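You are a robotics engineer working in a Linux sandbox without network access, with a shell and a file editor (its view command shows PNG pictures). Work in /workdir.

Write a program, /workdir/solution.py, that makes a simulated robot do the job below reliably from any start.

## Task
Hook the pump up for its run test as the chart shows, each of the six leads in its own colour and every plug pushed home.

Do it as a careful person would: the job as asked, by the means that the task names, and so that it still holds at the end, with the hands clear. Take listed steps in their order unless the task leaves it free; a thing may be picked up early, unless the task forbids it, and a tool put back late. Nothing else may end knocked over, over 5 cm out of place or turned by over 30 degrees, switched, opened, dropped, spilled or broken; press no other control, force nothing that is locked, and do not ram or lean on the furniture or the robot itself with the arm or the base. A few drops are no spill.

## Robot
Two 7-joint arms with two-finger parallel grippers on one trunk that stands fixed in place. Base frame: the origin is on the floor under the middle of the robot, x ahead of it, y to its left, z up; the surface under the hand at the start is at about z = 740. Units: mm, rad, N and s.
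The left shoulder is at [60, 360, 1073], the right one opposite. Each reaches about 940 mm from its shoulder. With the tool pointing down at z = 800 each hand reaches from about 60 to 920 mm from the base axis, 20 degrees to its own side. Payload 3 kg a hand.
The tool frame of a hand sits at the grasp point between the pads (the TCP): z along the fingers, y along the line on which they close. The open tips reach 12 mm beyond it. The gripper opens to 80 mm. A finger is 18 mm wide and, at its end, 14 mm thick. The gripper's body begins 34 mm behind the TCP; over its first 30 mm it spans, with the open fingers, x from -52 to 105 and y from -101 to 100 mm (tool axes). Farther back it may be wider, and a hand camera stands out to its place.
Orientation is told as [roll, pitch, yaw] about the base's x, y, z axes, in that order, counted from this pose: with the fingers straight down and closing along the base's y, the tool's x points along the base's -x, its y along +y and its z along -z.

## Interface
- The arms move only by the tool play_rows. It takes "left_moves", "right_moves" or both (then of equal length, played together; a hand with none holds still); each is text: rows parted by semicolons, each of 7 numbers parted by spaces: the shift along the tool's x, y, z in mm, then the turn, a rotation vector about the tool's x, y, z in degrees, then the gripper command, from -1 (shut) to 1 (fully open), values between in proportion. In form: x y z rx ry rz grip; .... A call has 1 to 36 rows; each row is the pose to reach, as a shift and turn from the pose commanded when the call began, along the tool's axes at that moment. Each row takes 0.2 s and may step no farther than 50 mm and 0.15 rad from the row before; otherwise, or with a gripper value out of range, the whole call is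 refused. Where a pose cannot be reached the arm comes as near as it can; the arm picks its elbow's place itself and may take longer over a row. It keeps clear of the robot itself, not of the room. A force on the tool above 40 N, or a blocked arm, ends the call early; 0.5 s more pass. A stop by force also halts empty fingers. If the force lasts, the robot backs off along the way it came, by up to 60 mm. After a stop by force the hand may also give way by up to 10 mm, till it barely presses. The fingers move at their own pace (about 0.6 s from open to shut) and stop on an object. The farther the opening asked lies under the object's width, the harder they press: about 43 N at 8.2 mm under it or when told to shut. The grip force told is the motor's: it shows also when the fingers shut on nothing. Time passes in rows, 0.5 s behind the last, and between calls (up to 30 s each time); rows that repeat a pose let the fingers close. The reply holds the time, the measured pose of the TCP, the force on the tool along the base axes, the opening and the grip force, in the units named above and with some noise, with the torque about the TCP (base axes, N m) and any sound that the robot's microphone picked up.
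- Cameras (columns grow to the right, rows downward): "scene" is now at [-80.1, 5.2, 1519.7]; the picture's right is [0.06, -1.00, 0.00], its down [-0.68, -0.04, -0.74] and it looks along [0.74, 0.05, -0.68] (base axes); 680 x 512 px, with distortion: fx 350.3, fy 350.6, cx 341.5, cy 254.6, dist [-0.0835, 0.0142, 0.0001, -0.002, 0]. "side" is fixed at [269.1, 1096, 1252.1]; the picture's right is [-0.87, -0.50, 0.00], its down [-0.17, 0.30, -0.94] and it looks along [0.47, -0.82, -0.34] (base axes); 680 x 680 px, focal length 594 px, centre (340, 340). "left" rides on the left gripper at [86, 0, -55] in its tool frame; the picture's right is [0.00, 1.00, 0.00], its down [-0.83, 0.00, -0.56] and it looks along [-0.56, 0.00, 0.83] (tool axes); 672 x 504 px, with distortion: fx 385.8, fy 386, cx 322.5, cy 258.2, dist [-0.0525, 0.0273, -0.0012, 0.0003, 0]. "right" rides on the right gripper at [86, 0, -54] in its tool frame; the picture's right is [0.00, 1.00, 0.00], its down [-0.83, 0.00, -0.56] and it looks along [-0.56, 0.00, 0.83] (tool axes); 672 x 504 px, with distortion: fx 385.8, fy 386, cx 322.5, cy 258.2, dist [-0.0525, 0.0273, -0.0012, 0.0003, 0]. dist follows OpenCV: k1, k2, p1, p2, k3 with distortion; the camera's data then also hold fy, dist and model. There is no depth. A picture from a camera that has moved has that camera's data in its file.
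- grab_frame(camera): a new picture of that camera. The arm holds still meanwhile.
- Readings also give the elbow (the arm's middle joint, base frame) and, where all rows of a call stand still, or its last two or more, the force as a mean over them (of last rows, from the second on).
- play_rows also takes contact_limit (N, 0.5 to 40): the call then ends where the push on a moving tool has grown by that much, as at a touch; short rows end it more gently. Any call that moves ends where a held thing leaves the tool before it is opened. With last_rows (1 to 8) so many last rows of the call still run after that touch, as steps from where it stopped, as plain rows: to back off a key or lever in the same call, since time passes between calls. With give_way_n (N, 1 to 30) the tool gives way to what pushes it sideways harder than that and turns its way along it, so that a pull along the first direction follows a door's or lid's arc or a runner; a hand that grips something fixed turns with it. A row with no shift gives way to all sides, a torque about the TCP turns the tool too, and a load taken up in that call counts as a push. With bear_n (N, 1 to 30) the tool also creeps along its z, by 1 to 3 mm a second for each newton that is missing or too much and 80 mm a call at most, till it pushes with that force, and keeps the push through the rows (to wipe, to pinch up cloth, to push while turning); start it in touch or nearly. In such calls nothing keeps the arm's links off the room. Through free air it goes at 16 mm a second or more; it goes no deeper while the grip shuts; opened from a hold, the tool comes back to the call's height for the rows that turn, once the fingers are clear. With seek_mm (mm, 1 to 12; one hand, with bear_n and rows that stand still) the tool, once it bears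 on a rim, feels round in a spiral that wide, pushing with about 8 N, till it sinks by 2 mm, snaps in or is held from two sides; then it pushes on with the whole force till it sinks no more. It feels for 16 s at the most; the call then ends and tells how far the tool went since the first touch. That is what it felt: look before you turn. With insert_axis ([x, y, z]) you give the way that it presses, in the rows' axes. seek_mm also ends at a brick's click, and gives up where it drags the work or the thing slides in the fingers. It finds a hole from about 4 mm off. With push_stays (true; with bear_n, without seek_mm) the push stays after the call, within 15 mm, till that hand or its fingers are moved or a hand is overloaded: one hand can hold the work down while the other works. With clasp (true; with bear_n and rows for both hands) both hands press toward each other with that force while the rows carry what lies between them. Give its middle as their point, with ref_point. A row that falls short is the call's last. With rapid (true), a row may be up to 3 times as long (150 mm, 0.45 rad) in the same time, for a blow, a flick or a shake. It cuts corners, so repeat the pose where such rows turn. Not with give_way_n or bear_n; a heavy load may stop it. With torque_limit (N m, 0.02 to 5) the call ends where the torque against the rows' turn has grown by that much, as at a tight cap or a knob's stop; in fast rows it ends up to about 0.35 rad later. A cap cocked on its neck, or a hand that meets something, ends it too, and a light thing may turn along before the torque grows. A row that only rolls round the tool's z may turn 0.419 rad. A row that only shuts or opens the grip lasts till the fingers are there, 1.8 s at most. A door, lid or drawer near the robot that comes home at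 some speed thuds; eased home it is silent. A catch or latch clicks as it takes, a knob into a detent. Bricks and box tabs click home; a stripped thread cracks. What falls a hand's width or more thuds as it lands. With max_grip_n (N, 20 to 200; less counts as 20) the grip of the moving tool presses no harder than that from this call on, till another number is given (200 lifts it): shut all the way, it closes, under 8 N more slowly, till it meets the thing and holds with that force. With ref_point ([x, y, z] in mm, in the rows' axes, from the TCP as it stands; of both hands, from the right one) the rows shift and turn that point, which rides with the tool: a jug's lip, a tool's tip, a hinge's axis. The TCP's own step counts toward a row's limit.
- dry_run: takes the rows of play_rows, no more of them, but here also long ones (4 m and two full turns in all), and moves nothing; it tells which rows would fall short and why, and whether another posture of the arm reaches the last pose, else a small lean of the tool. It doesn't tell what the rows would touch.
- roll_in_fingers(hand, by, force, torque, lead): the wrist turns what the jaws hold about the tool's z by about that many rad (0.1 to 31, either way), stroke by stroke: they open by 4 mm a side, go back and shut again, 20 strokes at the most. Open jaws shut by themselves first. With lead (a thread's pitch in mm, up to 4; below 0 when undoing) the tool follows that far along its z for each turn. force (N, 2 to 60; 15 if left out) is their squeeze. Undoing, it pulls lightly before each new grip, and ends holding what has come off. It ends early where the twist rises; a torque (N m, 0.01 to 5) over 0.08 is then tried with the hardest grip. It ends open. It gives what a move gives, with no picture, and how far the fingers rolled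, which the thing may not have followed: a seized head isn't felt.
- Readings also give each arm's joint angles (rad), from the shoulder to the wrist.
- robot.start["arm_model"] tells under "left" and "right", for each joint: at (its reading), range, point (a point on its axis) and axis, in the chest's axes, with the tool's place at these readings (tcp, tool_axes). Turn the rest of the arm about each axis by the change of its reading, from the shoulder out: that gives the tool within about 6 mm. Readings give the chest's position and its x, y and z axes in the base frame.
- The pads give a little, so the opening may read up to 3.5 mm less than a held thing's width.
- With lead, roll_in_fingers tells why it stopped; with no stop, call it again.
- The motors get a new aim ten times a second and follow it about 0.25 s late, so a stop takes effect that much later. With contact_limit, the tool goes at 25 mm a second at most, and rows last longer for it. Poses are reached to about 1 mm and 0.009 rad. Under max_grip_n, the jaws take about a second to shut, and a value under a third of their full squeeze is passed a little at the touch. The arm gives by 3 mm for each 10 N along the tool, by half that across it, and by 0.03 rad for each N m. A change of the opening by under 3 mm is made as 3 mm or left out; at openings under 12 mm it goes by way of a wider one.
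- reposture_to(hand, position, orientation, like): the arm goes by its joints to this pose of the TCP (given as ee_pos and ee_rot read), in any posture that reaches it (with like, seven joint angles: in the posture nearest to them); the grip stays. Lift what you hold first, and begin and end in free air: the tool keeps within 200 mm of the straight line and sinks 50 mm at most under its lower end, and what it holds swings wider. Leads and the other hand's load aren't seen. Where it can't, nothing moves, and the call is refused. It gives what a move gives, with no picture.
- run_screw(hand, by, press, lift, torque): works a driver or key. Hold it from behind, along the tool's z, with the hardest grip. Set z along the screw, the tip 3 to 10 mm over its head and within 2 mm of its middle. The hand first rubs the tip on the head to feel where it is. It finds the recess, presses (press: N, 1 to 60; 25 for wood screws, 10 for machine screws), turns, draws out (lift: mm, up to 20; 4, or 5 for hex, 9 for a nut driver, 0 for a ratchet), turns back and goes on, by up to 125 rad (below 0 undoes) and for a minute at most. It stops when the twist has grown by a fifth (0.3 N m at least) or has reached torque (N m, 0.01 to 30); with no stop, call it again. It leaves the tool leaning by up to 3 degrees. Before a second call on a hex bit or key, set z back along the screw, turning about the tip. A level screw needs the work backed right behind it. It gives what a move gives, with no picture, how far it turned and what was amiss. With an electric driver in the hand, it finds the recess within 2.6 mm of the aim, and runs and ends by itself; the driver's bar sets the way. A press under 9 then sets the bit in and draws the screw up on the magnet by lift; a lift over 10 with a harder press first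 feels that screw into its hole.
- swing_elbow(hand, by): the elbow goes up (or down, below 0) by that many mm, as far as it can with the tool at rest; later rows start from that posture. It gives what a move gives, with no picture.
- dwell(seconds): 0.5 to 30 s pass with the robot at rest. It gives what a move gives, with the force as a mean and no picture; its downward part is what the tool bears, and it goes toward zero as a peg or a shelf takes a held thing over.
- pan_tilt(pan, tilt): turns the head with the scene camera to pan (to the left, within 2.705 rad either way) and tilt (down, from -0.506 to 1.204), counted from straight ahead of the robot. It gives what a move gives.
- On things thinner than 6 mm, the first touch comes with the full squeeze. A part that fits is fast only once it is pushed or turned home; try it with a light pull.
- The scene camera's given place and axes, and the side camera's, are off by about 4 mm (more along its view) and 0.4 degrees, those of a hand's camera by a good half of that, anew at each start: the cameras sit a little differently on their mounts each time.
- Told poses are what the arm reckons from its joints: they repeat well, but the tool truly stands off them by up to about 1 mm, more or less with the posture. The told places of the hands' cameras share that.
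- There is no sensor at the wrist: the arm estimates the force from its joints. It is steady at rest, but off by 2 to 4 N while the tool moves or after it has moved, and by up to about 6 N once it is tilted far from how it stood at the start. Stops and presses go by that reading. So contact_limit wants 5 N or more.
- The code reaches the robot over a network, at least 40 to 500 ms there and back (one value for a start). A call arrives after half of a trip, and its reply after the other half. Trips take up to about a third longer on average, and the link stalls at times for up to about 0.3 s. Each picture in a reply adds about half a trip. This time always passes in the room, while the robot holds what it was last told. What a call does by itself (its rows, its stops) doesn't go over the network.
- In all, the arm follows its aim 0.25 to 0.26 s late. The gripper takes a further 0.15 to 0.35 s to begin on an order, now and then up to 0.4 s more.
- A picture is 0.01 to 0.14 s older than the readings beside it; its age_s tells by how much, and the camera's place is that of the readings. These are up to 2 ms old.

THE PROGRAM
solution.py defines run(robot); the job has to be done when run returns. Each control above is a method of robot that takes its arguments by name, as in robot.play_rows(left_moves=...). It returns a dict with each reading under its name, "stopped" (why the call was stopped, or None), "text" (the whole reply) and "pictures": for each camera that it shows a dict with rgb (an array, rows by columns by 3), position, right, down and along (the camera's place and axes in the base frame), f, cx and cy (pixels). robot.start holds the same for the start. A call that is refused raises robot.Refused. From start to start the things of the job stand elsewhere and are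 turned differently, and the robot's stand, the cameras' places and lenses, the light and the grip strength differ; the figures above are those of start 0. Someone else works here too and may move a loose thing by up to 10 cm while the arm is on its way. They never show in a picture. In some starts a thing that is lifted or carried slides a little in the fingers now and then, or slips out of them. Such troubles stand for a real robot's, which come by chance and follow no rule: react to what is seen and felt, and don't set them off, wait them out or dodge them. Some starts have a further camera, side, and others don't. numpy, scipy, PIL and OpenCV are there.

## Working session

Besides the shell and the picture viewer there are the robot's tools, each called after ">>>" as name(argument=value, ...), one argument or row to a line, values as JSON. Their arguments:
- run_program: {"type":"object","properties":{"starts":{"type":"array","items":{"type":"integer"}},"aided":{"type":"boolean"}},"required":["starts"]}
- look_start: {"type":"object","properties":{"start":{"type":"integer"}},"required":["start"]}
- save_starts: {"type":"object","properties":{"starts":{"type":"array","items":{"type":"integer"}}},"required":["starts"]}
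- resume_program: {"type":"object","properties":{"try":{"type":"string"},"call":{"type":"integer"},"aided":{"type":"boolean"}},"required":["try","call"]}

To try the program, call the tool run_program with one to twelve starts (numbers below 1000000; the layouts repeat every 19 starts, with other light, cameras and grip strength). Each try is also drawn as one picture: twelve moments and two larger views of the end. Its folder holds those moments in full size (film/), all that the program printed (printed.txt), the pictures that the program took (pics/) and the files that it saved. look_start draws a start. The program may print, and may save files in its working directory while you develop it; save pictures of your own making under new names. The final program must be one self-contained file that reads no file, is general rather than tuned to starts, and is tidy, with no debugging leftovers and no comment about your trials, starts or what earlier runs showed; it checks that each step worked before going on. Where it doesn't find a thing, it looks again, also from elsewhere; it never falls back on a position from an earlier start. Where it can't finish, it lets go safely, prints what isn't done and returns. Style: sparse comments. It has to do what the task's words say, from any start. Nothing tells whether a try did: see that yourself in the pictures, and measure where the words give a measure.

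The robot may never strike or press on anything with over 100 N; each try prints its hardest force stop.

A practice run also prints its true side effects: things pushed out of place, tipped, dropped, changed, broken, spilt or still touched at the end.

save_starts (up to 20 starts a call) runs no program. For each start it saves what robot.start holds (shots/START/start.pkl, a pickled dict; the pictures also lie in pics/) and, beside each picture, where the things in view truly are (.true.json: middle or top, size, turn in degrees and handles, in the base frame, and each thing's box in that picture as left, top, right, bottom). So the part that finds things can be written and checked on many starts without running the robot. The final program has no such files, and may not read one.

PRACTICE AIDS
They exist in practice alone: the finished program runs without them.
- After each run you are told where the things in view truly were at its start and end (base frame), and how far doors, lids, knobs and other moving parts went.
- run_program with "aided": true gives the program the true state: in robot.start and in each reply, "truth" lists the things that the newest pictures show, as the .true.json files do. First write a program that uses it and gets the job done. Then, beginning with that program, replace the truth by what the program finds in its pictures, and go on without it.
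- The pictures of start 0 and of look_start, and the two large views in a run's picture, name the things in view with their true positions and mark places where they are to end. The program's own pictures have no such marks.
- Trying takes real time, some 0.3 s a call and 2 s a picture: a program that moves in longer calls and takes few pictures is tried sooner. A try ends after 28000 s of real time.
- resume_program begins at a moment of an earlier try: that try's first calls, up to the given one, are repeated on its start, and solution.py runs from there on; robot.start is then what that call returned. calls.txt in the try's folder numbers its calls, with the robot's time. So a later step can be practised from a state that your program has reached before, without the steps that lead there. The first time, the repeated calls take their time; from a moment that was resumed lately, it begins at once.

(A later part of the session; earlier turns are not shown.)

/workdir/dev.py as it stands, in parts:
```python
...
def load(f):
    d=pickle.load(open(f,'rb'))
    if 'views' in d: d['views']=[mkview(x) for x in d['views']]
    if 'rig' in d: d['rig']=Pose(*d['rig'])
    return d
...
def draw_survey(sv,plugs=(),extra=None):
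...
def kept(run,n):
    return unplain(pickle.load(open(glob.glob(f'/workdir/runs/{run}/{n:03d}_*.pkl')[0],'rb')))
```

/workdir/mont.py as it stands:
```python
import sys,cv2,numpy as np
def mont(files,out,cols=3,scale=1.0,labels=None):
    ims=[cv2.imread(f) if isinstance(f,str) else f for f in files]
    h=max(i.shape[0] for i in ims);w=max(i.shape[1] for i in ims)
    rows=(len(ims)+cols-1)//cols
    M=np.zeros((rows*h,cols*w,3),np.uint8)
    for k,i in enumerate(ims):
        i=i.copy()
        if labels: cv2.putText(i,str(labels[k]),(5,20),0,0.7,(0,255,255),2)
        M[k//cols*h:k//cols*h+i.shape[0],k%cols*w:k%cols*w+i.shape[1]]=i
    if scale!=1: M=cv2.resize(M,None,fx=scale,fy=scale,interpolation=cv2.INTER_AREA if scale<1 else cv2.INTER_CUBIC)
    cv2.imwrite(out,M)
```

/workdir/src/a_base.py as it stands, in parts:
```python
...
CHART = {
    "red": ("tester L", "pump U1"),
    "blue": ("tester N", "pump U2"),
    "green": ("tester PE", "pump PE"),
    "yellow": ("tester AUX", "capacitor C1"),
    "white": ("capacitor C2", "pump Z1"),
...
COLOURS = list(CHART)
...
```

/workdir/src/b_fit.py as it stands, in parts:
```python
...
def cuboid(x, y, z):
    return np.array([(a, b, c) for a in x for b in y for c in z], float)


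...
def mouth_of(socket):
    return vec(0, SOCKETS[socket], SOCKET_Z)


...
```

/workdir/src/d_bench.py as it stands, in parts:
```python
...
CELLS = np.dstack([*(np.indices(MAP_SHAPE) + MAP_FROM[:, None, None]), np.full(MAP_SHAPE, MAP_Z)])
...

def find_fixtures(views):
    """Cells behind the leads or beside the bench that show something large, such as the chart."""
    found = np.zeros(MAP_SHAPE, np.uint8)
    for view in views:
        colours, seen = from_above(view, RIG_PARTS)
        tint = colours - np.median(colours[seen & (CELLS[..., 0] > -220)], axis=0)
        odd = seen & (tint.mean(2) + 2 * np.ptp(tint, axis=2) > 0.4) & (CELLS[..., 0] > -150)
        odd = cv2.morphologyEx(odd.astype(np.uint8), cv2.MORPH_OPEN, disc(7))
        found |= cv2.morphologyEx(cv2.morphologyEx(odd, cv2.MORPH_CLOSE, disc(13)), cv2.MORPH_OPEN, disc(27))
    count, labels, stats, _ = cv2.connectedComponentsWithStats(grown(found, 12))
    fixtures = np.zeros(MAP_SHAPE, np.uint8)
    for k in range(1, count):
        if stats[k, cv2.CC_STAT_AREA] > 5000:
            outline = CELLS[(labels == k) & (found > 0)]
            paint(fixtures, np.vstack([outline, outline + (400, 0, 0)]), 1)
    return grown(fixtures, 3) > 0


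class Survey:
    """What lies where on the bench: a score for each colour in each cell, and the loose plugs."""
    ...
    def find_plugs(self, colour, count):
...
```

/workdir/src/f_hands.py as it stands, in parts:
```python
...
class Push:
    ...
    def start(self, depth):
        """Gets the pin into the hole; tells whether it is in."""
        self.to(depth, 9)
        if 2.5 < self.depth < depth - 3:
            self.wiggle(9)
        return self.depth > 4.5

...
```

```bash
cd /workdir; grep -v '  seen \|] push \|] mouth \|] tip \|] held \|dry:' runs/009_start5/log.txt | cut -c1-200 | tail -62; echo; cat runs/009_start5/printed.txt | tail
```

```text
[710s c424] PLUG IN green tester PE left [-198.4, 213.4, 6.0][96.0, -0.0, 0.0] SideGrip(pitch=33, back=11)
[718s c426] close 70 [-199.3, 214.8, 7.9][95.8, -0.3, 0.4] 0.92 [1.4, 0.8, 1.9]
[724s c429] took SideGrip(pitch=33, back=11) rest 0.96 gap 12.20 F [0.2, -2.2, 0.4]
[744s c440] DONE tester PE True
[746s c443] survey 73 2 loose 10 in
[746s c444] RELAY blue right [-165.6, -75.8, 6.0][-134.0, 0.0, -0.0] to [-191.0, -72.0, 6.0][-104.8, -0.0, 0.0] EndGrip(turn=90, pitch=30, offset=4)
[752s c446] close 74 [-167.5, -74.6, 7.5][-133.3, -0.4, -1.1] 0.97 [0.5, -2.2, 1.5]
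[759s c449] took EndGrip(turn=90, pitch=30, offset=4) rest -0.55 gap 26.90 F [-0.9, -1.5, 6.5]
[772s c458] survey 75 2 loose 10 in
[772s c459] PLUG IN blue tester N left [-25.3, 428.2, 6.0][90.9, -0.0, -0.0] SideGrip(pitch=33, back=11)
[778s c461] close 76 [-25.7, 428.3, 8.0][90.8, -0.1, -0.0] 0.86 [0.0, 0.4, 2.0]
[778s c462]    STOP stopped in row 3 (left hand): the arm was blocked; the commanded pose is now the measured one
[781s c462] SETBACK stopped in row 3 (left hand): the arm was blocked; the commanded pose is now the measured one
[787s c466] survey 77 2 loose 10 in
[787s c467] RELAY blue left [-25.2, 428.3, 6.0][91.2, -0.0, -0.0] to [-119.0, 444.0, 6.0][84.6, -0.0, 0.0] EndGrip(turn=-90, pitch=30, offset=4)
[792s c469] close 78 [-25.3, 428.7, 7.6][90.7, -0.4, 1.1] 0.96 [0.4, 0.1, 1.6]
[799s c472] took EndGrip(turn=-90, pitch=30, offset=4) rest -0.76 gap 26.90 F [0.7, -0.2, 3.2]
[812s c481] survey 79 2 loose 10 in
[812s c482] RELAY blue right [-187.4, -75.7, 6.0][-112.9, 0.0, -0.0] to [-203.0, -96.0, 6.0][-97.1, -0.0, 0.0] EndGrip(turn=90, pitch=30, offset=4)
[818s c484] close 80 [-189.0, -74.1, 7.4][-113.0, 0.3, -0.9] 0.95 [-0.8, -2.1, 1.4]
[824s c487] took EndGrip(turn=90, pitch=30, offset=4) rest -1.23 gap 26.90 F [0.2, 0.4, 1.5]
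[837s c496] survey 81 2 loose 10 in
[837s c497] PLUG IN blue pump U2 right [-201.5, -98.3, 6.0][-106.9, 0.0, -0.0] SideGrip(pitch=29, back=8)
[844s c499] close 82 [-202.5, -97.2, 8.1][-106.4, 0.0, 0.5] 0.98 [-0.7, -1.3, 2.1]
[850s c502] took SideGrip(pitch=29, back=8) rest 0.85 gap 12.60 F [-0.2, -1.0, 1.6]
[871s c513] DONE pump U2 True
[874s c516] survey 85 1 loose 11 in
[874s c518] FETCH blue right pinch [-155.5, -72.0, 14.4][-76.0, -22.0, -180.0] tail 342.91 traced 492.27 to [-185.0, 288.0, 6.0][103.8, -0.0, 0.0]
[887s c522] pinched 3.40
[887s c523]    STOP stopped in row 19 (right hand): the force on the tool passed its limit at 47 N (the readings are from after the stop); the commanded pose is now the measured one
[892s c523] SETBACK stopped in row 19 (right hand): the force on the tool passed its limit at 47 N (the readings are from after the stop); the commanded pose is now the measured one
[903s c530] survey 86 1 loose 11 in
[903s c531] RELAY blue left [-90.1, 212.7, 6.0][130.4, 0.0, -0.0] to [-185.0, 276.0, 6.0][104.1, -0.0, 0.0] EndGrip(turn=-90, pitch=31, offset=0)
[909s c533] close 87 [-91.3, 213.5, 7.9][129.7, -0.5, 0.3] 0.80 [1.4, 0.4, 1.9]
[920s c536] took EndGrip(turn=-90, pitch=31, offset=0) rest 2.50 gap 0.00 F [1.3, -1.0, 0.9]
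[920s c536] SETBACK the fingers didn't close on the plug
[926s c541] survey 88 1 loose 11 in
[926s c542] RELAY blue left [-78.4, 231.1, 6.0][112.5, -0.0, -0.0] to [-185.0, 276.0, 6.0][104.1, -0.0, 0.0] EndGrip(turn=-90, pitch=30, offset=4)
[933s c544] close 89 [-79.2, 232.3, 7.6][112.5, -0.3, 1.0] 0.97 [1.4, 0.2, 1.6]
[940s c547] took EndGrip(turn=-90, pitch=30, offset=4) rest -0.34 gap 26.90 F [-0.2, -1.1, 4.1]
[953s c556] survey 90 1 loose 11 in
[953s c557] PLUG IN blue tester N left [-178.5, 267.1, 6.0][128.2, -0.0, -0.0] SideGrip(pitch=33, back=11)
[960s c559] close 91 [-178.5, 267.4, 8.5][128.4, -0.7, -0.3] 0.82 [0.3, -0.2, 2.5]
[967s c562] took SideGrip(pitch=33, back=11) rest 1.16 gap 12.60 F [-0.4, -1.1, -1.0]
[983s c570] wiggle 9 -> 8.93 F 9.01 snap False
[990s c574] DONE tester N True
[993s c577] survey 94 0 loose 12 in
[997s c580] inspect 95 [0.3, 2.6, 1.3][0.3, -0.0, -0.0] 1.00
[997s c580]    tester L 16.01 0.81 True
[997s c580]    tester AUX 15.88 0.81 True
[997s c580]    tester N 15.98 0.80 True
[997s c580]    tester COM 16.10 0.52 True
[997s c580]    tester PE 16.06 0.82 True
[1003s c584] inspect 96 [-0.2, 1.3, 0.4][0.0, 0.0, -0.0] 1.00
[1003s c584]    capacitor C1 15.50 0.76 True
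[1003s c584]    capacitor C2 15.87 0.76 True
[1008s c588] inspect 97 [-0.4, 1.4, 1.0][0.1, 0.0, -0.0] 1.00
[1008s c588]    pump U2 15.98 0.78 True
[1008s c588]    pump PE 15.77 0.83 True
[1008s c588]    pump Z2 15.98 0.48 True
[1008s c588]    pump U1 15.96 0.76 True
[1008s c588]    pump Z1 15.93 0.78 True

Trying anew: the fingers didn't close on the plug
Trying anew: the fingers didn't close on the plug
Trying anew: the fingers didn't close on the plug
Trying anew: the fingers didn't close on the plug
Trying anew: stopped in row 3 (left hand): the arm was blocked; the commanded pose is now the measured one
Trying anew: stopped in row 3 (left hand): the arm was blocked; the commanded pose is now the measured one
Trying anew: stopped in row 3 (left hand): the arm was blocked; the commanded pose is now the measured one
Trying anew: stopped in row 19 (right hand): the force on the tool passed its limit at 47 N (the readings are from after the stop); the commanded pose is now the measured one
Trying anew: the fingers didn't close on the plug
All six leads are plugged home.
```

```bash
cd /workdir; grep  'RELAY\|PLUG IN\|FETCH\|SETBACK\|DONE\|STOP\|PRESS\|heard' runs/009_start4/log.txt | cut -c1-170 | head -120
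```

```text
[8s c13] RELAY blue right [-61.8, -176.0, 6.0][-86.7, 0.0, -0.0] to [-174.0, -324.0, 6.0][-98.2, -0.0, 0.0] EndGrip(turn=90, pitch=30, offset=4)
[33s c31] RELAY blue left [-66.4, 213.3, 6.0][81.3, -0.0, 0.0] to [-120.0, 360.0, 6.0][86.4, -0.0, 0.0] EndGrip(turn=-90, pitch=30, offset=4)
[57s c49] RELAY white right [-54.3, -98.8, 6.0][-69.2, 0.0, 0.0] to [-174.0, -24.0, 6.0][-98.3, -0.0, 0.0] EndGrip(turn=90, pitch=30, offset=4)
[82s c67] RELAY red left [-47.7, 158.4, 6.0][95.2, 0.0, 0.0] to [-162.0, 324.0, 6.0][99.7, -0.0, 0.0] EndGrip(turn=-90, pitch=30, offset=4)
[110s c85] RELAY red right [-39.6, -212.6, 6.0][-76.2, -0.0, -0.0] to [-216.0, -300.0, 6.0][-94.4, -0.0, 0.0] EndGrip(turn=90, pitch=30, offset=4)
[135s c103] PLUG IN black pump Z2 right [-97.7, -316.5, 6.0][-69.2, 0.0, 0.0] SideGrip(pitch=29, back=8)
[171s c132] SETBACK the plug sat badly in the fingers
[179s c141] FETCH yellow right pinch [-230.0, -42.3, 12.0][-60.4, -0.0, 180.0] tail 147.21 traced 437.74 to [-162.0, -288.0, 6.0][99.8, -0.0, 0.0]
[207s c157] FETCH green right pinch [-192.3, -185.9, 12.0][94.2, -0.0, 180.0] tail 44.28 traced 543.08 to [-192.0, -144.0, 6.0][-88.8, -0.0, 0.0]
[227s c170] PLUG IN green pump PE right [-181.8, -116.3, 6.0][-42.8, 0.0, 0.0] SideGrip(pitch=29, back=8)
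[251s c186] DONE pump PE True
[254s c190] RELAY green left [-197.3, 204.3, 6.0][92.7, -0.0, 0.0] to [-198.0, 144.0, 6.0][105.8, -0.0, 0.0] EndGrip(turn=-90, pitch=30, offset=4)
[275s c205] PLUG IN green tester PE left [-191.3, 148.0, 6.0][75.5, -0.0, -0.0] SideGrip(pitch=33, back=11)
[301s c221] DONE tester PE True
[303s c225] RELAY black right [-99.1, -318.9, 6.0][-59.5, 0.0, 0.0] to [-192.0, -168.0, 6.0][-92.5, -0.0, 0.0] EndGrip(turn=90, pitch=30, offset=4)
[327s c250] RELAY black right [-178.0, -168.0, 6.0][-84.0, -0.0, 0.0] to [-192.0, -96.0, 6.0][-90.5, -0.0, 0.0] EndGrip(turn=90, pitch=30, offset=4)
[337s c255] SETBACK the fingers didn't close on the plug
[342s c270] RELAY white right [-147.6, -72.1, 6.0][-96.8, 0.0, -0.0] to [-192.0, -24.0, 6.0][-100.1, -0.0, 0.0] EndGrip(turn=90, pitch=30, offset=4)
[366s c368] RELAY blue right [-146.4, -191.5, 6.0][-94.3, 0.0, 0.0] to [-174.0, -84.0, 6.0][-96.1, -0.0, 0.0] EndGrip(turn=90, pitch=30, offset=4)
[396s c454] RELAY black right [-181.1, -160.8, 6.0][-75.0, 0.0, 0.0] to [-198.0, 48.0, 6.0][-92.0, -0.0, 0.0] EndGrip(turn=90, pitch=30, offset=4)
[406s c456] SETBACK the plug isn't where it was seen
[414s c522] RELAY yellow right [-165.2, -282.1, 6.0][84.4, 0.0, 0.0] to [-180.0, -300.0, 6.0][-99.7, -0.0, 0.0] EndGrip(turn=-90, pitch=30, offset=4)
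[450s c542] PLUG IN white pump Z1 right [-207.0, -34.6, 6.0][-111.4, 0.0, -0.0] SideGrip(pitch=29, back=8)
[476s c556] SETBACK the plug sat badly in the fingers
[482s c561] PLUG IN black tester COM left [-191.9, 212.7, 6.0][100.7, -0.0, 0.0] SideGrip(pitch=33, back=11)
[511s c578] DONE tester COM True
[514s c582] RELAY black right [-174.5, -154.1, 6.0][-80.4, 0.0, -0.0] to [-198.0, -132.0, 6.0][-107.2, -0.0, 0.0] EndGrip(turn=90, pitch=30, offset=4)
[518s c584] SETBACK the plug isn't where it was seen
[522s c589] RELAY black right [-174.3, -155.0, 6.0][-80.4, 0.0, -0.0] to [-204.0, -108.0, 6.0][-108.6, -0.0, 0.0] EndGrip(turn=90, pitch=30, offset=4)
[527s c591] SETBACK the plug isn't where it was seen
[532s c596] RELAY black right [-174.4, -155.1, 6.0][-80.4, 0.0, -0.0] to [-198.0, -132.0, 6.0][-107.2, -0.0, 0.0] EndGrip(turn=90, pitch=30, offset=4)
[537s c598] SETBACK the plug isn't where it was seen
[541s c603] RELAY black right [-174.6, -154.5, 6.0][-80.1, 0.0, -0.0] to [-198.0, -132.0, 6.0][-107.2, -0.0, 0.0] EndGrip(turn=90, pitch=30, offset=4)
[544s c605] SETBACK the plug isn't where it was seen
[549s c611] FETCH black left pinch [-72.0, 178.0, 13.9][-146.6, -15.0, -180.0] tail 340.32 traced 396.95 to [-210.0, -144.0, 6.0][-108.0, -0.0, 0.0]
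[570s c627] FETCH black left pinch [-166.0, -89.7, 14.4][12.9, -22.0, 180.0] tail 42.68 traced 444.89 to [-198.0, -132.0, 6.0][-107.2, -0.0, 0.0]
[598s c642] PLUG IN black pump Z2 right [-164.7, -118.9, 6.0][16.2, -0.0, 0.0] SideGrip(pitch=29, back=8)
[625s c658] DONE pump Z2 True
[625s c659]    STOP stopped in row 5 (right hand): the force on the tool passed its limit at 51 N (the readings are from after the stop); the commanded pose is now the me
[630s c666] FETCH red right pinch [-182.3, -256.0, 12.0][66.7, -0.0, 180.0] tail 56.85 traced 539.93 to [-192.0, -216.0, 6.0][-98.7, -0.0, 0.0]
[651s c677] RELAY blue right [-4.2, -99.2, 6.0][-102.2, -0.0, -0.0] to [-162.0, -168.0, 6.0][-94.9, -0.0, 0.0] EndGrip(turn=102, pitch=38, offset=-5)
[655s c679] SETBACK the plug isn't where it was seen
[659s c684] RELAY blue right [-4.1, -99.1, 6.0][-102.1, -0.0, -0.0] to [-162.0, -168.0, 6.0][-94.9, -0.0, 0.0] EndGrip(turn=102, pitch=38, offset=-5)
[663s c686] SETBACK the plug isn't where it was seen
[667s c691] RELAY blue right [-4.1, -98.7, 6.0][-102.0, -0.0, -0.0] to [-162.0, -168.0, 6.0][-95.0, -0.0, 0.0] EndGrip(turn=102, pitch=38, offset=-5)
[671s c693] SETBACK the plug isn't where it was seen
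[676s c700] PLUG IN yellow capacitor C1 right [-174.5, -308.6, 6.0][-120.3, 0.0, -0.0] SideGrip(pitch=29, back=8)
[715s c722] DONE capacitor C1 False
[721s c729] RELAY yellow right [-90.6, -227.7, 6.0][-97.4, -0.0, -0.0] to [-150.0, -420.0, 6.0][-100.6, -0.0, 0.0] EndGrip(turn=90, pitch=30, offset=4)
[730s c734] SETBACK the fingers didn't close on the plug
[738s c743] RELAY yellow right [-83.6, -235.7, 6.0][-93.0, -0.0, -0.0] to [-150.0, -420.0, 6.0][-100.6, -0.0, 0.0] EndGrip(turn=90, pitch=30, offset=4)
[748s c749]    STOP stopped in row 9 (right hand): the held thing left the tool; the commanded pose is now the measured one
[750s c749] SETBACK stopped in row 9 (right hand): the held thing left the tool; the commanded pose is now the measured one
[756s c756] FETCH yellow right pinch [-76.0, -182.0, 13.9][-164.0, -15.0, -180.0] tail 30.95 traced 227.51 to [-150.0, -420.0, 6.0][-100.6, -0.0, 0.0]
[775s c767] RELAY yellow right [-130.0, -197.8, 6.0][-132.8, 0.0, -0.0] to [-192.0, -408.0, 6.0][-104.8, -0.0, 0.0] EndGrip(turn=90, pitch=30, offset=4)
[802s c788] RELAY blue right [-6.9, -109.5, 6.0][-101.9, -0.0, 0.0] to [-162.0, -168.0, 6.0][-94.9, -0.0, 0.0] EndGrip(turn=96, pitch=38, offset=-5)
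[807s c790] SETBACK the plug isn't where it was seen
[816s c800] PLUG IN red pump U1 right [-200.4, -198.1, 6.0][-69.9, 0.0, -0.0] SideGrip(pitch=29, back=8)
[841s c816] DONE pump U1 True
[846s c825] RELAY red left [-109.1, 202.9, 6.0][124.2, 0.0, -0.0] to [-162.0, 324.0, 6.0][101.7, -0.0, 0.0] EndGrip(turn=-90, pitch=30, offset=4)
[873s c845] PLUG IN red tester L left [-164.7, 327.4, 6.0][110.7, 0.0, 0.0] SideGrip(pitch=33, back=11)
[900s c861] DONE tester L True
[906s c871] FETCH blue left pinch [-102.7, 268.0, 13.9][124.9, -15.0, -180.0] tail 99.19 traced 163.89 to [-168.0, -168.0, 6.0][-95.2, -0.0, 0.0]
[933s c895] FETCH yellow right pinch [-145.6, -330.0, 12.0][103.8, -0.0, 180.0] tail 30.18 traced 393.10 to [-150.0, -420.0, 6.0][-100.6, -0.0, 0.0]
[956s c917] RELAY yellow right [-132.5, -361.6, 6.0][-77.1, 0.0, 0.0] to [-150.0, -420.0, 6.0][-100.6, -0.0, 0.0] EndGrip(turn=90, pitch=30, offset=4)
[981s c944] FETCH yellow right pinch [-145.3, -350.0, 12.0][94.5, -0.0, 180.0] tail 33.76 traced 408.96 to [-150.0, -420.0, 6.0][-100.6, -0.0, 0.0]
[1003s c966] RELAY yellow right [-138.5, -376.4, 6.0][-82.2, -0.0, -0.0] to [-150.0, -420.0, 6.0][-100.6, -0.0, 0.0] EndGrip(turn=90, pitch=30, offset=4)
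[1028s c992] PLUG IN white pump Z1 right [-227.1, -94.9, 6.0][-75.6, 0.0, -0.0] SideGrip(pitch=29, back=8)
[1058s c1009] DONE pump Z1 True
[1060s c1016] RELAY white left [-99.4, -62.9, 6.0][-115.8, -0.0, -0.0] to [-180.0, 240.0, 6.0][103.6, -0.0, 0.0] EndGrip(turn=90, pitch=30, offset=4)
[1065s c1018] SETBACK the plug isn't where it was seen
[1070s c1026] RELAY white left [-99.7, -63.3, 6.0][-116.4, -0.0, -0.0] to [-180.0, 240.0, 6.0][103.6, -0.0, 0.0] EndGrip(turn=90, pitch=30, offset=4)
[1074s c1028] SETBACK the plug isn't where it was seen
[1080s c1036] FETCH white right pinch [-73.1, -161.7, 13.9][162.9, -15.0, 180.0] tail 133.21 traced 172.61 to [-180.0, 240.0, 6.0][103.6, -0.0, 0.0]
[1094s c1041] SETBACK the fingers didn't close on the cord
[1100s c1050] RELAY white left [-99.4, -63.0, 6.0][-114.6, -0.0, -0.0] to [-180.0, 240.0, 6.0][103.6, -0.0, 0.0] EndGrip(turn=90, pitch=30, offset=4)
[1105s c1052] SETBACK the plug isn't where it was seen
[1109s c1060] FETCH white right pinch [-76.0, -177.9, 14.4][163.2, -22.0, 180.0] tail 151.47 traced 186.05 to [-180.0, 240.0, 6.0][103.6, -0.0, 0.0]
[1118s c1065]    STOP stopped in row 8 (right hand): the force on the tool passed its limit at 56 N (the readings are from after the stop); the commanded pose is now the 
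[1121s c1065] SETBACK stopped in row 8 (right hand): the force on the tool passed its limit at 56 N (the readings are from after the stop); the commanded pose is now the 
[1121s c1066]    heard: pop
[1133s c1082] PLUG IN blue tester N right [-179.3, -61.1, 6.0][120.9, -0.0, -0.0] SideGrip(pitch=33, back=11)
[1159s c1095] SETBACK the plug sat badly in the fingers
[1166s c1103] RELAY white left [-99.6, -66.3, 6.0][-114.0, -0.0, -0.0] to [-186.0, 300.0, 6.0][98.2, -0.0, 0.0] EndGrip(turn=90, pitch=30, offset=4)
[1170s c1105] SETBACK the plug isn't where it was seen
[1175s c1113] RELAY white left [-99.8, -66.2, 6.0][-114.1, -0.0, -0.0] to [-186.0, 300.0, 6.0][98.2, -0.0, 0.0] EndGrip(turn=90, pitch=30, offset=4)
[1180s c1115] SETBACK the plug isn't where it was seen
[1185s c1123] FETCH blue right pinch [-131.2, -123.4, 14.4][-129.8, -22.0, -180.0] tail 30.27 traced 115.78 to [-180.0, -480.0, 6.0][-89.4, -0.0, 0.0]
[1209s c1136] PLUG IN blue pump U2 right [-198.8, -351.1, 6.0][121.6, -0.0, -0.0] SideGrip(pitch=29, back=8)
[1243s c1156] DONE pump U2 True
[1246s c1162] RELAY blue right [-149.9, -141.9, 6.0][108.2, -0.0, 0.0] to [-186.0, 276.0, 6.0][104.2, -0.0, 0.0] EndGrip(turn=-90, pitch=30, offset=4)
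[1273s c1180] PLUG IN blue tester N left [-160.4, 231.3, 6.0][69.1, -0.0, -0.0] SideGrip(pitch=33, back=11)
[1299s c1197] DONE tester N True
[1302s c1204] RELAY white left [-169.5, -49.9, 6.0][-15.4, 0.0, 0.0] to [-192.0, 432.0, 6.0][99.4, -0.0, 0.0] EndGrip(turn=90, pitch=30, offset=4)
[1317s c1211] SETBACK a hand fell short of its aim
[1329s c1222] PLUG IN white capacitor C2 left [-191.0, 250.4, 6.0][44.0, -0.0, 0.0] SideGrip(pitch=26, back=8)
[1356s c1239] DONE capacitor C2 True
[1358s c1245] RELAY white right [-92.8, -79.5, 6.0][-100.8, -0.0, 0.0] to [-192.0, -444.0, 6.0][-104.8, -0.0, 0.0] EndGrip(turn=90, pitch=30, offset=4)
[1384s c1264] PLUG IN white pump Z1 right [-191.3, -402.3, 6.0][-101.8, 0.0, -0.0] SideGrip(pitch=29, back=8)
[1413s c1281] DONE pump Z1 True
[1416s c1288] FETCH yellow right pinch [-148.7, -348.0, 12.0][100.0, -0.0, 180.0] tail 30.38 traced 400.48 to [-150.0, -420.0, 6.0][-100.6, -0.0, 0.0]
[1434s c1301] RELAY yellow right [-146.2, -371.1, 6.0][-72.3, 0.0, -0.0] to [-150.0, -420.0, 6.0][-100.6, -0.0, 0.0] EndGrip(turn=90, pitch=30, offset=4)
[1456s c1319] FETCH yellow right pinch [-131.4, -360.0, 12.0][82.3, -0.0, -180.0] tail 30.29 traced 408.08 to [-144.0, -420.0, 6.0][-100.0, -0.0, 0.0]
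[1476s c1333] FETCH yellow right pinch [-154.8, -324.0, 12.0][103.8, -0.0, 180.0] tail 30.39 traced 394.39 to [-150.0, -420.0, 6.0][-100.6, -0.0, 0.0]
```

```bash
cd /workdir; ls runs/009_start4 | grep -v pkl; ls runs/009_start4/film; grep  'RELAY\|PLUG IN\|FETCH\|SETBACK\|DONE\|STOP\|PRESS\|heard' runs/009_start18/log.txt | cut -c1-150 | head -70
```

```text
calls.txt
film
film.png
log.txt
pics
printed.txt
solution.py
00_0s.png
01_50s.png
02_87s.png
03_147s.png
04_235s.png
05_362s.png
06_503s.png
07_697s.png
08_860s.png
09_1062s.png
10_1243s.png
11_1500s.png
[10s c18] RELAY blue right [-19.3, 267.1, 6.0][84.1, -0.0, -0.0] to [-118.0, 360.0, 6.0][93.4, -0.0, 0.0] EndGrip(turn=-90, pitch=31, offset=0)
[44s c43] RELAY red right [-7.0, 183.9, 6.0][83.5, 0.0, -0.0] to [-202.0, 348.0, 6.0][99.3, -0.0, 0.0] EndGrip(turn=-84, pitch=38, offset=-5)
[61s c49] SETBACK the fingers didn't close on the plug
[69s c68] PLUG IN white capacitor C2 right [-62.2, 421.9, 6.0][84.5, -0.0, 0.0] SideGrip(pitch=29, back=8)
[106s c85] DONE capacitor C2 True
[111s c114] RELAY black right [-143.9, 182.2, 6.0][83.2, -0.0, 0.0] to [-184.0, 156.0, 6.0][88.7, -0.0, 0.0] EndGrip(turn=-90, pitch=30, offset=4)
[147s c203] PLUG IN green tester PE right [-163.7, 363.9, 6.0][88.4, 0.0, 0.0] SideGrip(pitch=33, back=11)
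[211s c227] DONE tester PE True
[216s c275] FETCH green right pinch [-171.7, -32.0, 13.9][124.0, -15.0, 180.0] tail 118.14 traced 470.95 to [-160.0, -324.0, 6.0][-101.5, -0.0, 0.0]
[246s c281] SETBACK a hand fell short of its aim
[260s c299] FETCH white right pinch [-115.2, 131.7, 14.4][143.0, -22.0, 180.0] tail 380.00 traced 158.63 to [-190.0, 408.0, 6.0][104.6, -0.0, 0.0]
[274s c304]    STOP stopped in row 14 (right hand): the force on the tool passed its limit at 99 N (the readings are from after the stop); the command
[277s c304] SETBACK stopped in row 14 (right hand): the force on the tool passed its limit at 99 N (the readings are from after the stop); the command
[289s c315] RELAY red right [-7.1, 183.7, 6.0][83.6, 0.0, -0.0] to [-166.0, 288.0, 6.0][97.5, -0.0, 0.0] EndGrip(turn=-84, pitch=38, offset=-5)
[302s c321] SETBACK the fingers didn't close on the plug
[314s c345] RELAY red right [-6.9, 183.8, 6.0][83.7, 0.0, -0.0] to [-166.0, 288.0, 6.0][97.4, -0.0, 0.0] EndGrip(turn=-84, pitch=38, offset=-5)
[333s c351] SETBACK the fingers didn't close on the plug
[340s c378] RELAY red right [-7.1, 183.8, 6.0][83.6, 0.0, -0.0] to [-166.0, 288.0, 6.0][97.5, -0.0, 0.0] EndGrip(turn=-84, pitch=38, offset=-5)
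[359s c384] SETBACK the fingers didn't close on the plug
[367s c413] RELAY red right [-7.1, 184.4, 6.0][83.7, 0.0, -0.0] to [-166.0, 288.0, 6.0][97.5, -0.0, 0.0] EndGrip(turn=-90, pitch=38, offset=-5)
[388s c419] SETBACK the fingers didn't close on the plug
[400s c477] RELAY red right [-7.0, 183.8, 6.0][83.5, 0.0, -0.0] to [-166.0, 288.0, 6.0][97.4, -0.0, 0.0] EndGrip(turn=-84, pitch=38, offset=-5)
[429s c483] SETBACK the fingers didn't close on the plug
[437s c512] PLUG IN yellow tester AUX right [-202.3, 262.2, 6.0][89.2, 0.0, 0.0] SideGrip(pitch=33, back=11)
[476s c529] DONE tester AUX True
[487s c538] FETCH yellow right pinch [-165.6, 12.0, 12.0][73.2, -0.0, 180.0] tail 220.98 traced 320.44 to [-172.0, -48.0, 6.0][-105.9, -0.0, 0.0]
[517s c553] RELAY yellow right [-140.3, -43.6, 6.0][-78.8, 0.0, -0.0] to [-190.0, -60.0, 6.0][-107.5, -0.0, 0.0] EndGrip(turn=90, pitch=30, offset=4)
[548s c591] FETCH yellow right pinch [-187.2, -64.0, 12.0][-104.2, -0.0, -180.0] tail 63.21 traced 581.40 to [-202.0, -168.0, 6.0][-105.5, -0.0, 0.0]
[566s c595] SETBACK the fingers didn't close on the cord
[580s c605] PLUG IN yellow capacitor C1 right [-185.3, -60.3, 6.0][-104.5, -0.0, 0.0] SideGrip(pitch=29, back=8)
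[611s c621] DONE capacitor C1 True
[618s c632] FETCH white right pinch [-87.9, 75.8, 12.0][160.8, -0.0, 180.0] tail 380.00 traced 198.34 to [-124.0, 432.0, 6.0][98.0, -0.0, 0.0]
[632s c637] SETBACK the fingers didn't close on the cord
[643s c706] FETCH green right pinch [-131.5, 70.0, 13.9][-134.1, -15.0, 180.0] tail 380.30 traced 488.02 to [-160.0, -348.0, 6.0][-101.1, -0.0, 0.0]
[689s c745] FETCH white right pinch [-88.0, -66.0, 12.0][-153.4, -0.0, -180.0] tail 43.49 traced 110.01 to [-160.0, -456.0, 6.0][-101.6, -0.0, 0.0]
[706s c750]    STOP stopped in row 8 (right hand): the force on the tool passed its limit at 60 N (the readings are from after the stop); the commande
[708s c750] SETBACK stopped in row 8 (right hand): the force on the tool passed its limit at 60 N (the readings are from after the stop); the commande
[724s c823] FETCH white right pinch [-71.7, -64.0, 14.4][-145.5, -22.0, -180.0] tail 50.15 traced 106.26 to [-160.0, -456.0, 6.0][-101.6, -0.0, 0.0]
[754s c828]    STOP stopped in row 7 (right hand): the force on the tool passed its limit at 80 N (the readings are from after the stop); the commande
[756s c828] SETBACK stopped in row 7 (right hand): the force on the tool passed its limit at 80 N (the readings are from after the stop); the commande
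[771s c931] FETCH blue right pinch [-118.8, 74.0, 12.0][146.3, -0.0, 180.0] tail 114.73 traced 276.49 to [-190.0, -252.0, 6.0][-95.0, -0.0, 0.0]
[831s c990] FETCH white right pinch [-82.0, -64.0, 14.4][-135.0, -22.0, -180.0] tail 40.62 traced 109.14 to [-160.0, -456.0, 6.0][-101.6, -0.0, 0.0]
[855s c995]    STOP stopped in row 6 (right hand): the force on the tool passed its limit at 64 N (the readings are from after the stop); the commande
[856s c995] SETBACK stopped in row 6 (right hand): the force on the tool passed its limit at 64 N (the readings are from after the stop); the commande
[867s c1004]    heard: thud
[872s c1035] FETCH blue right pinch [-103.2, 42.0, 13.9][-59.9, -15.0, 180.0] tail 106.58 traced 393.12 to [-118.0, 396.0, 6.0][88.1, -0.0, 0.0]
[914s c1113] RELAY blue right [-135.6, 57.9, 6.0][-16.4, 0.0, -0.0] to [-202.0, 36.0, 6.0][-37.1, -0.0, 0.0] EndGrip(turn=90, pitch=30, offset=4)
[938s c1115] SETBACK the plug isn't where it was seen
[948s c1168] RELAY blue right [-119.2, -69.4, 6.0][9.0, -0.0, -0.0] to [-166.0, -420.0, 6.0][-93.0, -0.0, 0.0] EndGrip(turn=-84, pitch=31, offset=0)
[974s c1173] SETBACK the fingers didn't close on the plug
[979s c1200] PLUG IN black tester COM right [-176.3, 163.7, 6.0][91.3, 0.0, -0.0] SideGrip(pitch=33, back=11)
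[1019s c1217] DONE tester COM True
[1029s c1316] FETCH green right pinch [-149.3, -22.0, 14.4][80.1, -22.0, 180.0] tail 68.84 traced 324.05 to [-160.0, -348.0, 6.0][-101.1, -0.0, 0.0]
[1068s c1321]    STOP stopped in row 15 (right hand): the force on the tool passed its limit at 55 N (the readings are from after the stop); the comma
[1071s c1321] SETBACK stopped in row 15 (right hand): the force on the tool passed its limit at 55 N (the readings are from after the stop); the comma
[1081s c1365] FETCH black right pinch [-132.0, 64.0, 13.9][93.4, -15.0, 180.0] tail 44.40 traced 223.52 to [-154.0, -240.0, 6.0][-100.5, -0.0, 0.0]
[1104s c1371]    STOP stopped in row 9 (right hand): the force on the tool passed its limit at 104 N (the readings are from after the stop); the comma
[1106s c1371] SETBACK stopped in row 9 (right hand): the force on the tool passed its limit at 104 N (the readings are from after the stop); the comma
[1122s c1415] PLUG IN blue tester N right [-82.1, 99.9, 6.0][24.5, -0.0, 0.0] SideGrip(pitch=33, back=11)
[1137s c1417] SETBACK the plug isn't where it was seen
[1143s c1538] FETCH green right pinch [-165.8, -62.1, 13.9][-121.2, -15.0, -180.0] tail 144.77 traced 395.99 to [-160.0, -324.0, 6.0][-101.5, -0.0, 0.
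[1187s c1543]    STOP stopped in row 6 (right hand): the held thing left the tool; the commanded pose is now the measured one
[1189s c1543] SETBACK stopped in row 6 (right hand): the held thing left the tool; the commanded pose is now the measured one
[1201s c1612] FETCH black right pinch [-181.8, -62.0, 13.9][100.3, -15.0, 180.0] tail 67.73 traced 386.16 to [-190.0, -216.0, 6.0][-104.2, -0.0, 0.0]
[1239s c1624]    heard: thud
[1246s c1664] FETCH green right pinch [-126.0, 66.0, 13.9][75.0, -15.0, 180.0] tail 39.26 traced 130.58 to [-160.0, -324.0, 6.0][-101.5, -0.0, 0.0]
[1270s c1669] SETBACK the fingers didn't close on the cord
[1282s c1738] FETCH blue right pinch [-94.0, 37.9, 13.9][-148.0, -15.0, 180.0] tail 33.06 traced 148.64 to [-118.0, 432.0, 6.0][87.4, -0.0, 0.0]
[1313s c1743] SETBACK the fingers didn't close on the cord
[1322s c1845] FETCH blue right pinch [-156.3, 14.0, 12.0][-136.2, -0.0, 180.0] tail 30.24 traced 162.47 to [-142.0, 432.0, 6.0][89.5, -0.0, 0.0]
```

View /workdir/runs/009_start18/film.png

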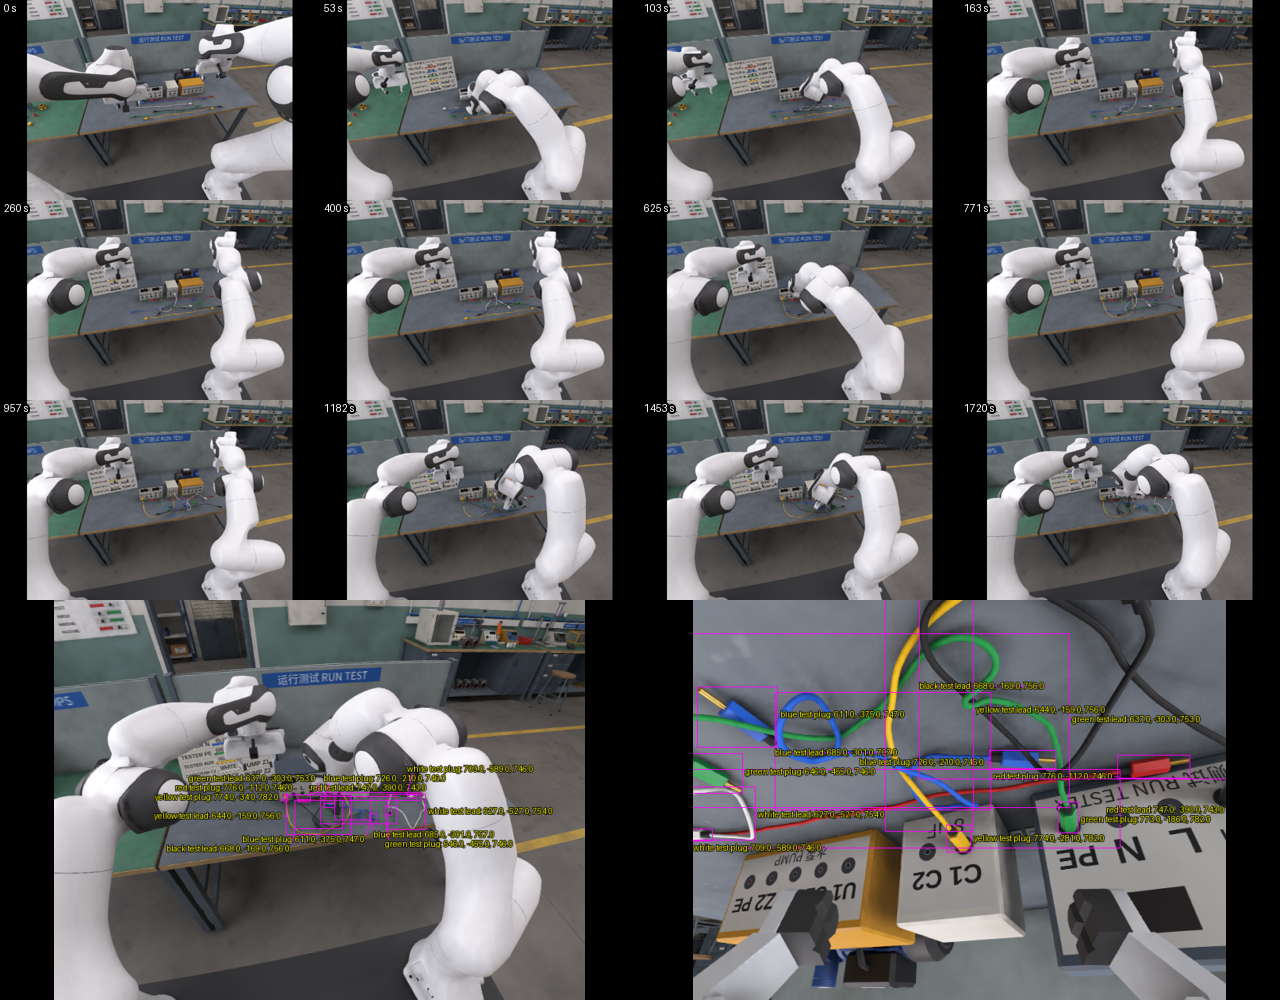

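```bash
cd /workdir; grep 'dry:' runs/009_start18/log.txt | cut -c1-260 | head -12; python3 -c "
import pickle
st=pickle.load(open('shots/18/start.pkl','rb'))
print(st['text'][:1500]); 
import json
print(json.dumps(st['arm_model'])[:2500])
"; head -1 runs/009_start18/log.txt
```

```text
[10s c12]    dry: left hand would fall short: row 1, 2, 3, 4, 5 (row 1: the arm is stretched; short by 35.0 mm and 0.087 rad; no clear posture reaches the last pose fro
[10s c13]    dry: left hand would fall short: row 1, 2, 3, 4, 5 (row 1: the arm is stretched; short by 516.0 mm and 0.82 rad; no clear posture reaches the last pose fro | right hand would fall short: row 1, 2, 3, 4, 5 (row 1: the arm is stretched; short by 329
[10s c14]    dry: left hand would fall short: row 1, 2, 3, 4, 5 (row 1: the arm is stretched; short by 35.0 mm and 0.087 rad; no clear posture reaches the last pose fro
[10s c15]    dry: left hand would fall short: row 1, 2, 3, 4, 5 (row 1: the arm is stretched; short by 516.0 mm and 0.82 rad; no clear posture reaches the last pose fro | right hand would fall short: row 1, 2, 3, 4, 5 (row 1: the arm is stretched; short by 329
[10s c16]    dry: left hand would fall short: row 1, 2, 3, 4, 5 (row 1: the arm is stretched; short by 35.0 mm and 0.087 rad; no clear posture reaches the last pose fro
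[10s c17]    dry: left hand would fall short: row 1, 2, 3, 4, 5 (row 1: the arm is stretched; short by 516.0 mm and 0.82 rad; no clear posture reaches the last pose fro | right hand would fall short: row 1, 2, 3, 4, 5 (row 1: the arm is stretched; short by 329
[44s c37]    dry: left hand would fall short: row 1, 2, 3, 4, 5 (row 1: the arm is stretched; short by 12.0 mm and 0.017 rad; no clear posture reaches the last pose fro
[44s c38]    dry: left hand would fall short: row 1, 2, 3, 4, 5 (row 1: the arm is stretched; short by 376.0 mm and 0.471 rad; no clear posture reaches the last pose fr | right hand would fall short: row 1, 2, 3, 4, 5 (row 1: the arm is stretched; short by 153
[44s c39]    dry: left hand would fall short: row 1, 2, 3, 4, 5 (row 1: the arm is stretched; short by 85.0 mm and 0.087 rad; no clear posture reaches the last pose fro
[44s c40]    dry: left hand would fall short: row 1, 2, 3, 4, 5 (row 1: the arm is stretched; short by 376.0 mm and 0.471 rad; no clear posture reaches the last pose fr | right hand would fall short: row 1, 2, 3, 4, 5 (row 1: the arm is stretched; short by 239
[44s c41]    dry: left hand would fall short: row 1, 2, 3, 4, 5 (row 1: the arm is stretched; short by 85.0 mm and 0.087 rad; no clear posture reaches the last pose fro
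[44s c42]    dry: left hand would fall short: row 1, 2, 3, 4, 5 (row 1: the arm is stretched; short by 376.0 mm and 0.471 rad; no clear posture reaches the last pose fr | right hand would fall short: row 1, 2, 3, 4, 5 (row 1: the arm is stretched; short by 250
time_s: 0.0
left_ee_pos: [407.7, 47.4, 1072.0]
left_ee_rot: [0.002, 0.001, 0.0]
left_force: [0.0, 0.0, 0.0]
left_torque: [0.0, 0.0, 0.0]
left_finger_gap: 80.0
left_finger_force: 0.0
left_joint angles: [0.618, -0.239, 0.108, 2.332, 0.03, 1.049, 0.709]
left_elbow: [58.9, 350.1, 1399.1]
right_ee_pos: [504.5, -433.5, 1116.4]
right_ee_rot: [0.0, 0.0, 0.0]
right_force: [0.0, 0.0, 0.0]
right_torque: [0.0, 0.0, 0.0]
right_finger_gap: 80.0
right_finger_force: 0.0
right_joint angles: [-0.15, -0.325, -0.012, 2.3, -0.005, 1.166, -0.161]
right_elbow: [37.0, -358.0, 1398.9]
chest position: [0.2, -0.1, 1072.8]
chest axes: [[1.0, 0.0, 0.0], [0.0, 1.0, 0.0], [0.0, 0.0, 1.0]]
head pan, tilt: [-0.194, 0.728]
{"left": {"at": [0.6175, -0.23876, 0.10908, 2.33124, 0.02967, 1.04947, 0.7086], "range": [[-2.86234, 2.86234], [-1.72788, 1.72788], [-2.86234, 2.86234], [0.10472, 3.03687], [-2.86234, 2.86234], [-0.57596, 3.12414], [-3.64774, 2.07694]], "point": [[60.0, 360.0, 0.0], [60.0, 360.0, 0.0], [-0.9, 403.3, 307.0], [58.8, 349.8, 326.4], [341.1, 104.6, 206.1], [341.1, 104.6, 206.1], [407.8, 47.5, 99.0]], "axis": [[0.0, 0.0, -1.0], [0.579, 0.8153, 0.0], [0.1929, -0.137, -0.9716], [0.6618, 0.7493, 0.0257], [-0.6578, 0.5639, 0.4993], [0.6508, 0.7593, 0.0], [0.0011, -0.0009, 1.0]], "slides": [false, false, false, false, false, false, false], "tcp": [407.7, 47.5, -1.0], "tool_axes": [[-1.0, 0.0, 0.0011], [0.0, 1.0, 0.0009], [-0.0011, 0.0009, -1.0]]}, "right": {"at": [-0.1501, -0.32515, -0.01274, 2.30069, -0.00489, 1.16588, -0.15987], "range":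 [[-2.86234, 2.86234], [-1.72788, 1.72788], [-2.86234, 2.86234], [0.10472, 3.03687], [-2.86234, 2.86234], [-0.57596, 3.12414], [-3.64774, 2.07694]], "point": [[60.0, -360.0, 0.0], [60.0, -360.0, 0.0], [-39.8, -344.9, 299.4], [37.3, -357.6, 325.8], [417.8, -419.5, 250.4], [417.8, -419.5, 250.4], [504.6, -433.6, 143.4]], "axis": [[0.0, 0.0, 1.0], [0.1495, 0.9888, 0.0], [-0.3159, 0.0478, 0.9476], [0.1614, 0.9869, 0.004], [0.9074, -0.1467, -0.3939], [0.1595, 0.9872, -0.0004], [-0.0001, -0.0004, -1.0]], "slides": [false, false, false, false, false, false, false], "tcp": [504.6, -433.6, 43.4], "tool_axes": [[-1.0, 0.0002, 0.0001], [0.0002, 1.0, -0.0004], [-0.0001, -0.0004, -1.0]]}}
[6s c7] rig [782.1, -299.9, 740.6][0.3, 0.0, 0.0] edge -242.00 [array([-0.6441278 , -2.72927204, -1.55077956]), array([-1.21802699, -1.84033187, -0.24493686])] 1
```

```bash
cd /workdir; for s in 0 4 5 18; do d=runs/009_start$s; echo $s $(stat -c %y $d/001_setup.pkl | cut -c12-19) $(stat -c %y $d/log.txt | cut -c12-19) $(ls $d/pics/*.png | wc -l); done; head -30 runs/009_start0/calls.txt | cut -c1-200; df -h /workdir | tail -1; du -sh runs
```

```text
0 22:48:46 23:12:12 118
4 22:48:48 23:43:55 276
5 22:48:52 23:14:57 139
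18 22:48:45 23:41:25 181
1 1.9 s play_rows
2 2.3 s grab_frame
3 3.0 s grab_frame
4 6.2 s play_rows
5 6.7 s grab_frame
6 7.3 s grab_frame
7 10.3 s play_rows
8 10.7 s grab_frame
9 11.4 s grab_frame
10 13.2 s dry_run
11 15.9 s play_rows
12 16.4 s grab_frame
13 18.2 s play_rows
14 21.0 s play_rows
15 22.8 s play_rows
16 25.9 s play_rows
17 27.1 s play_rows
18 28.5 s play_rows
19 30.9 s play_rows
20 32.4 s play_rows
21 34.0 s play_rows
22 36.8 s play_rows
23 37.2 s grab_frame
24 37.9 s grab_frame
25 39.6 s dry_run
26 42.5 s play_rows
27 43.0 s grab_frame
28 44.8 s play_rows
29 47.7 s play_rows
30 49.5 s play_rows
/dev/vda        252G  2.9G   79G   4% /
1.4G	runs
```

```bash
cd /workdir; cat > t_look.py <<'E'
from dev import *
import re
def show(run,ns,out,cols=2,scale=1.0,crop=(130,1150)):
    ims=[]
    for n in ns:
        d=kept(run,n)
        standing=[mouth_of(s)+cuboid((-44,0),(-9,9),(-8,8)) for s in d['plugged']]
        sv=Survey(d['views'],~d['fixtures']&(CELLS[...,0]>d['edge']-18),standing)
        plugs=[p for c in COLOURS for p in sv.find_plugs(c,len([s for s in CHART[c] if s not in d['plugged']]))]
        im=draw_survey(sv,plugs)[70:350,crop[0]:crop[1]].copy()
        cv2.putText(im,str(n),(5,20),0,.7,(255,255,255),2)
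        ims.append(im)
    while len(ims)%cols: ims.append(ims[0]*0)
    cv2.imwrite(out,cv2.resize(np.vstack([np.hstack(ims[i:i+cols]) for i in range(0,len(ims),cols)]),None,fx=scale,fy=scale,interpolation=cv2.INTER_AREA))
def surveys(run): return [int(m) for m in re.findall(r'survey (\d+)',open(f'/workdir/runs/{run}/log.txt').read())]
if __name__=='__main__':
    run=sys.argv[1]; ns=surveys(run); a,b,c=map(int,sys.argv[2].split(':'))
    print(ns[a:b:c]); show(run,ns[a:b:c],'v/sv.png',2,0.8)
E
python3 t_look.py 009_start4 0:16:1
```

```text
[2, 4, 6, 8, 10, 12, 19, 20, 21, 25, 27, 31, 33, 35, 37, 39]
```

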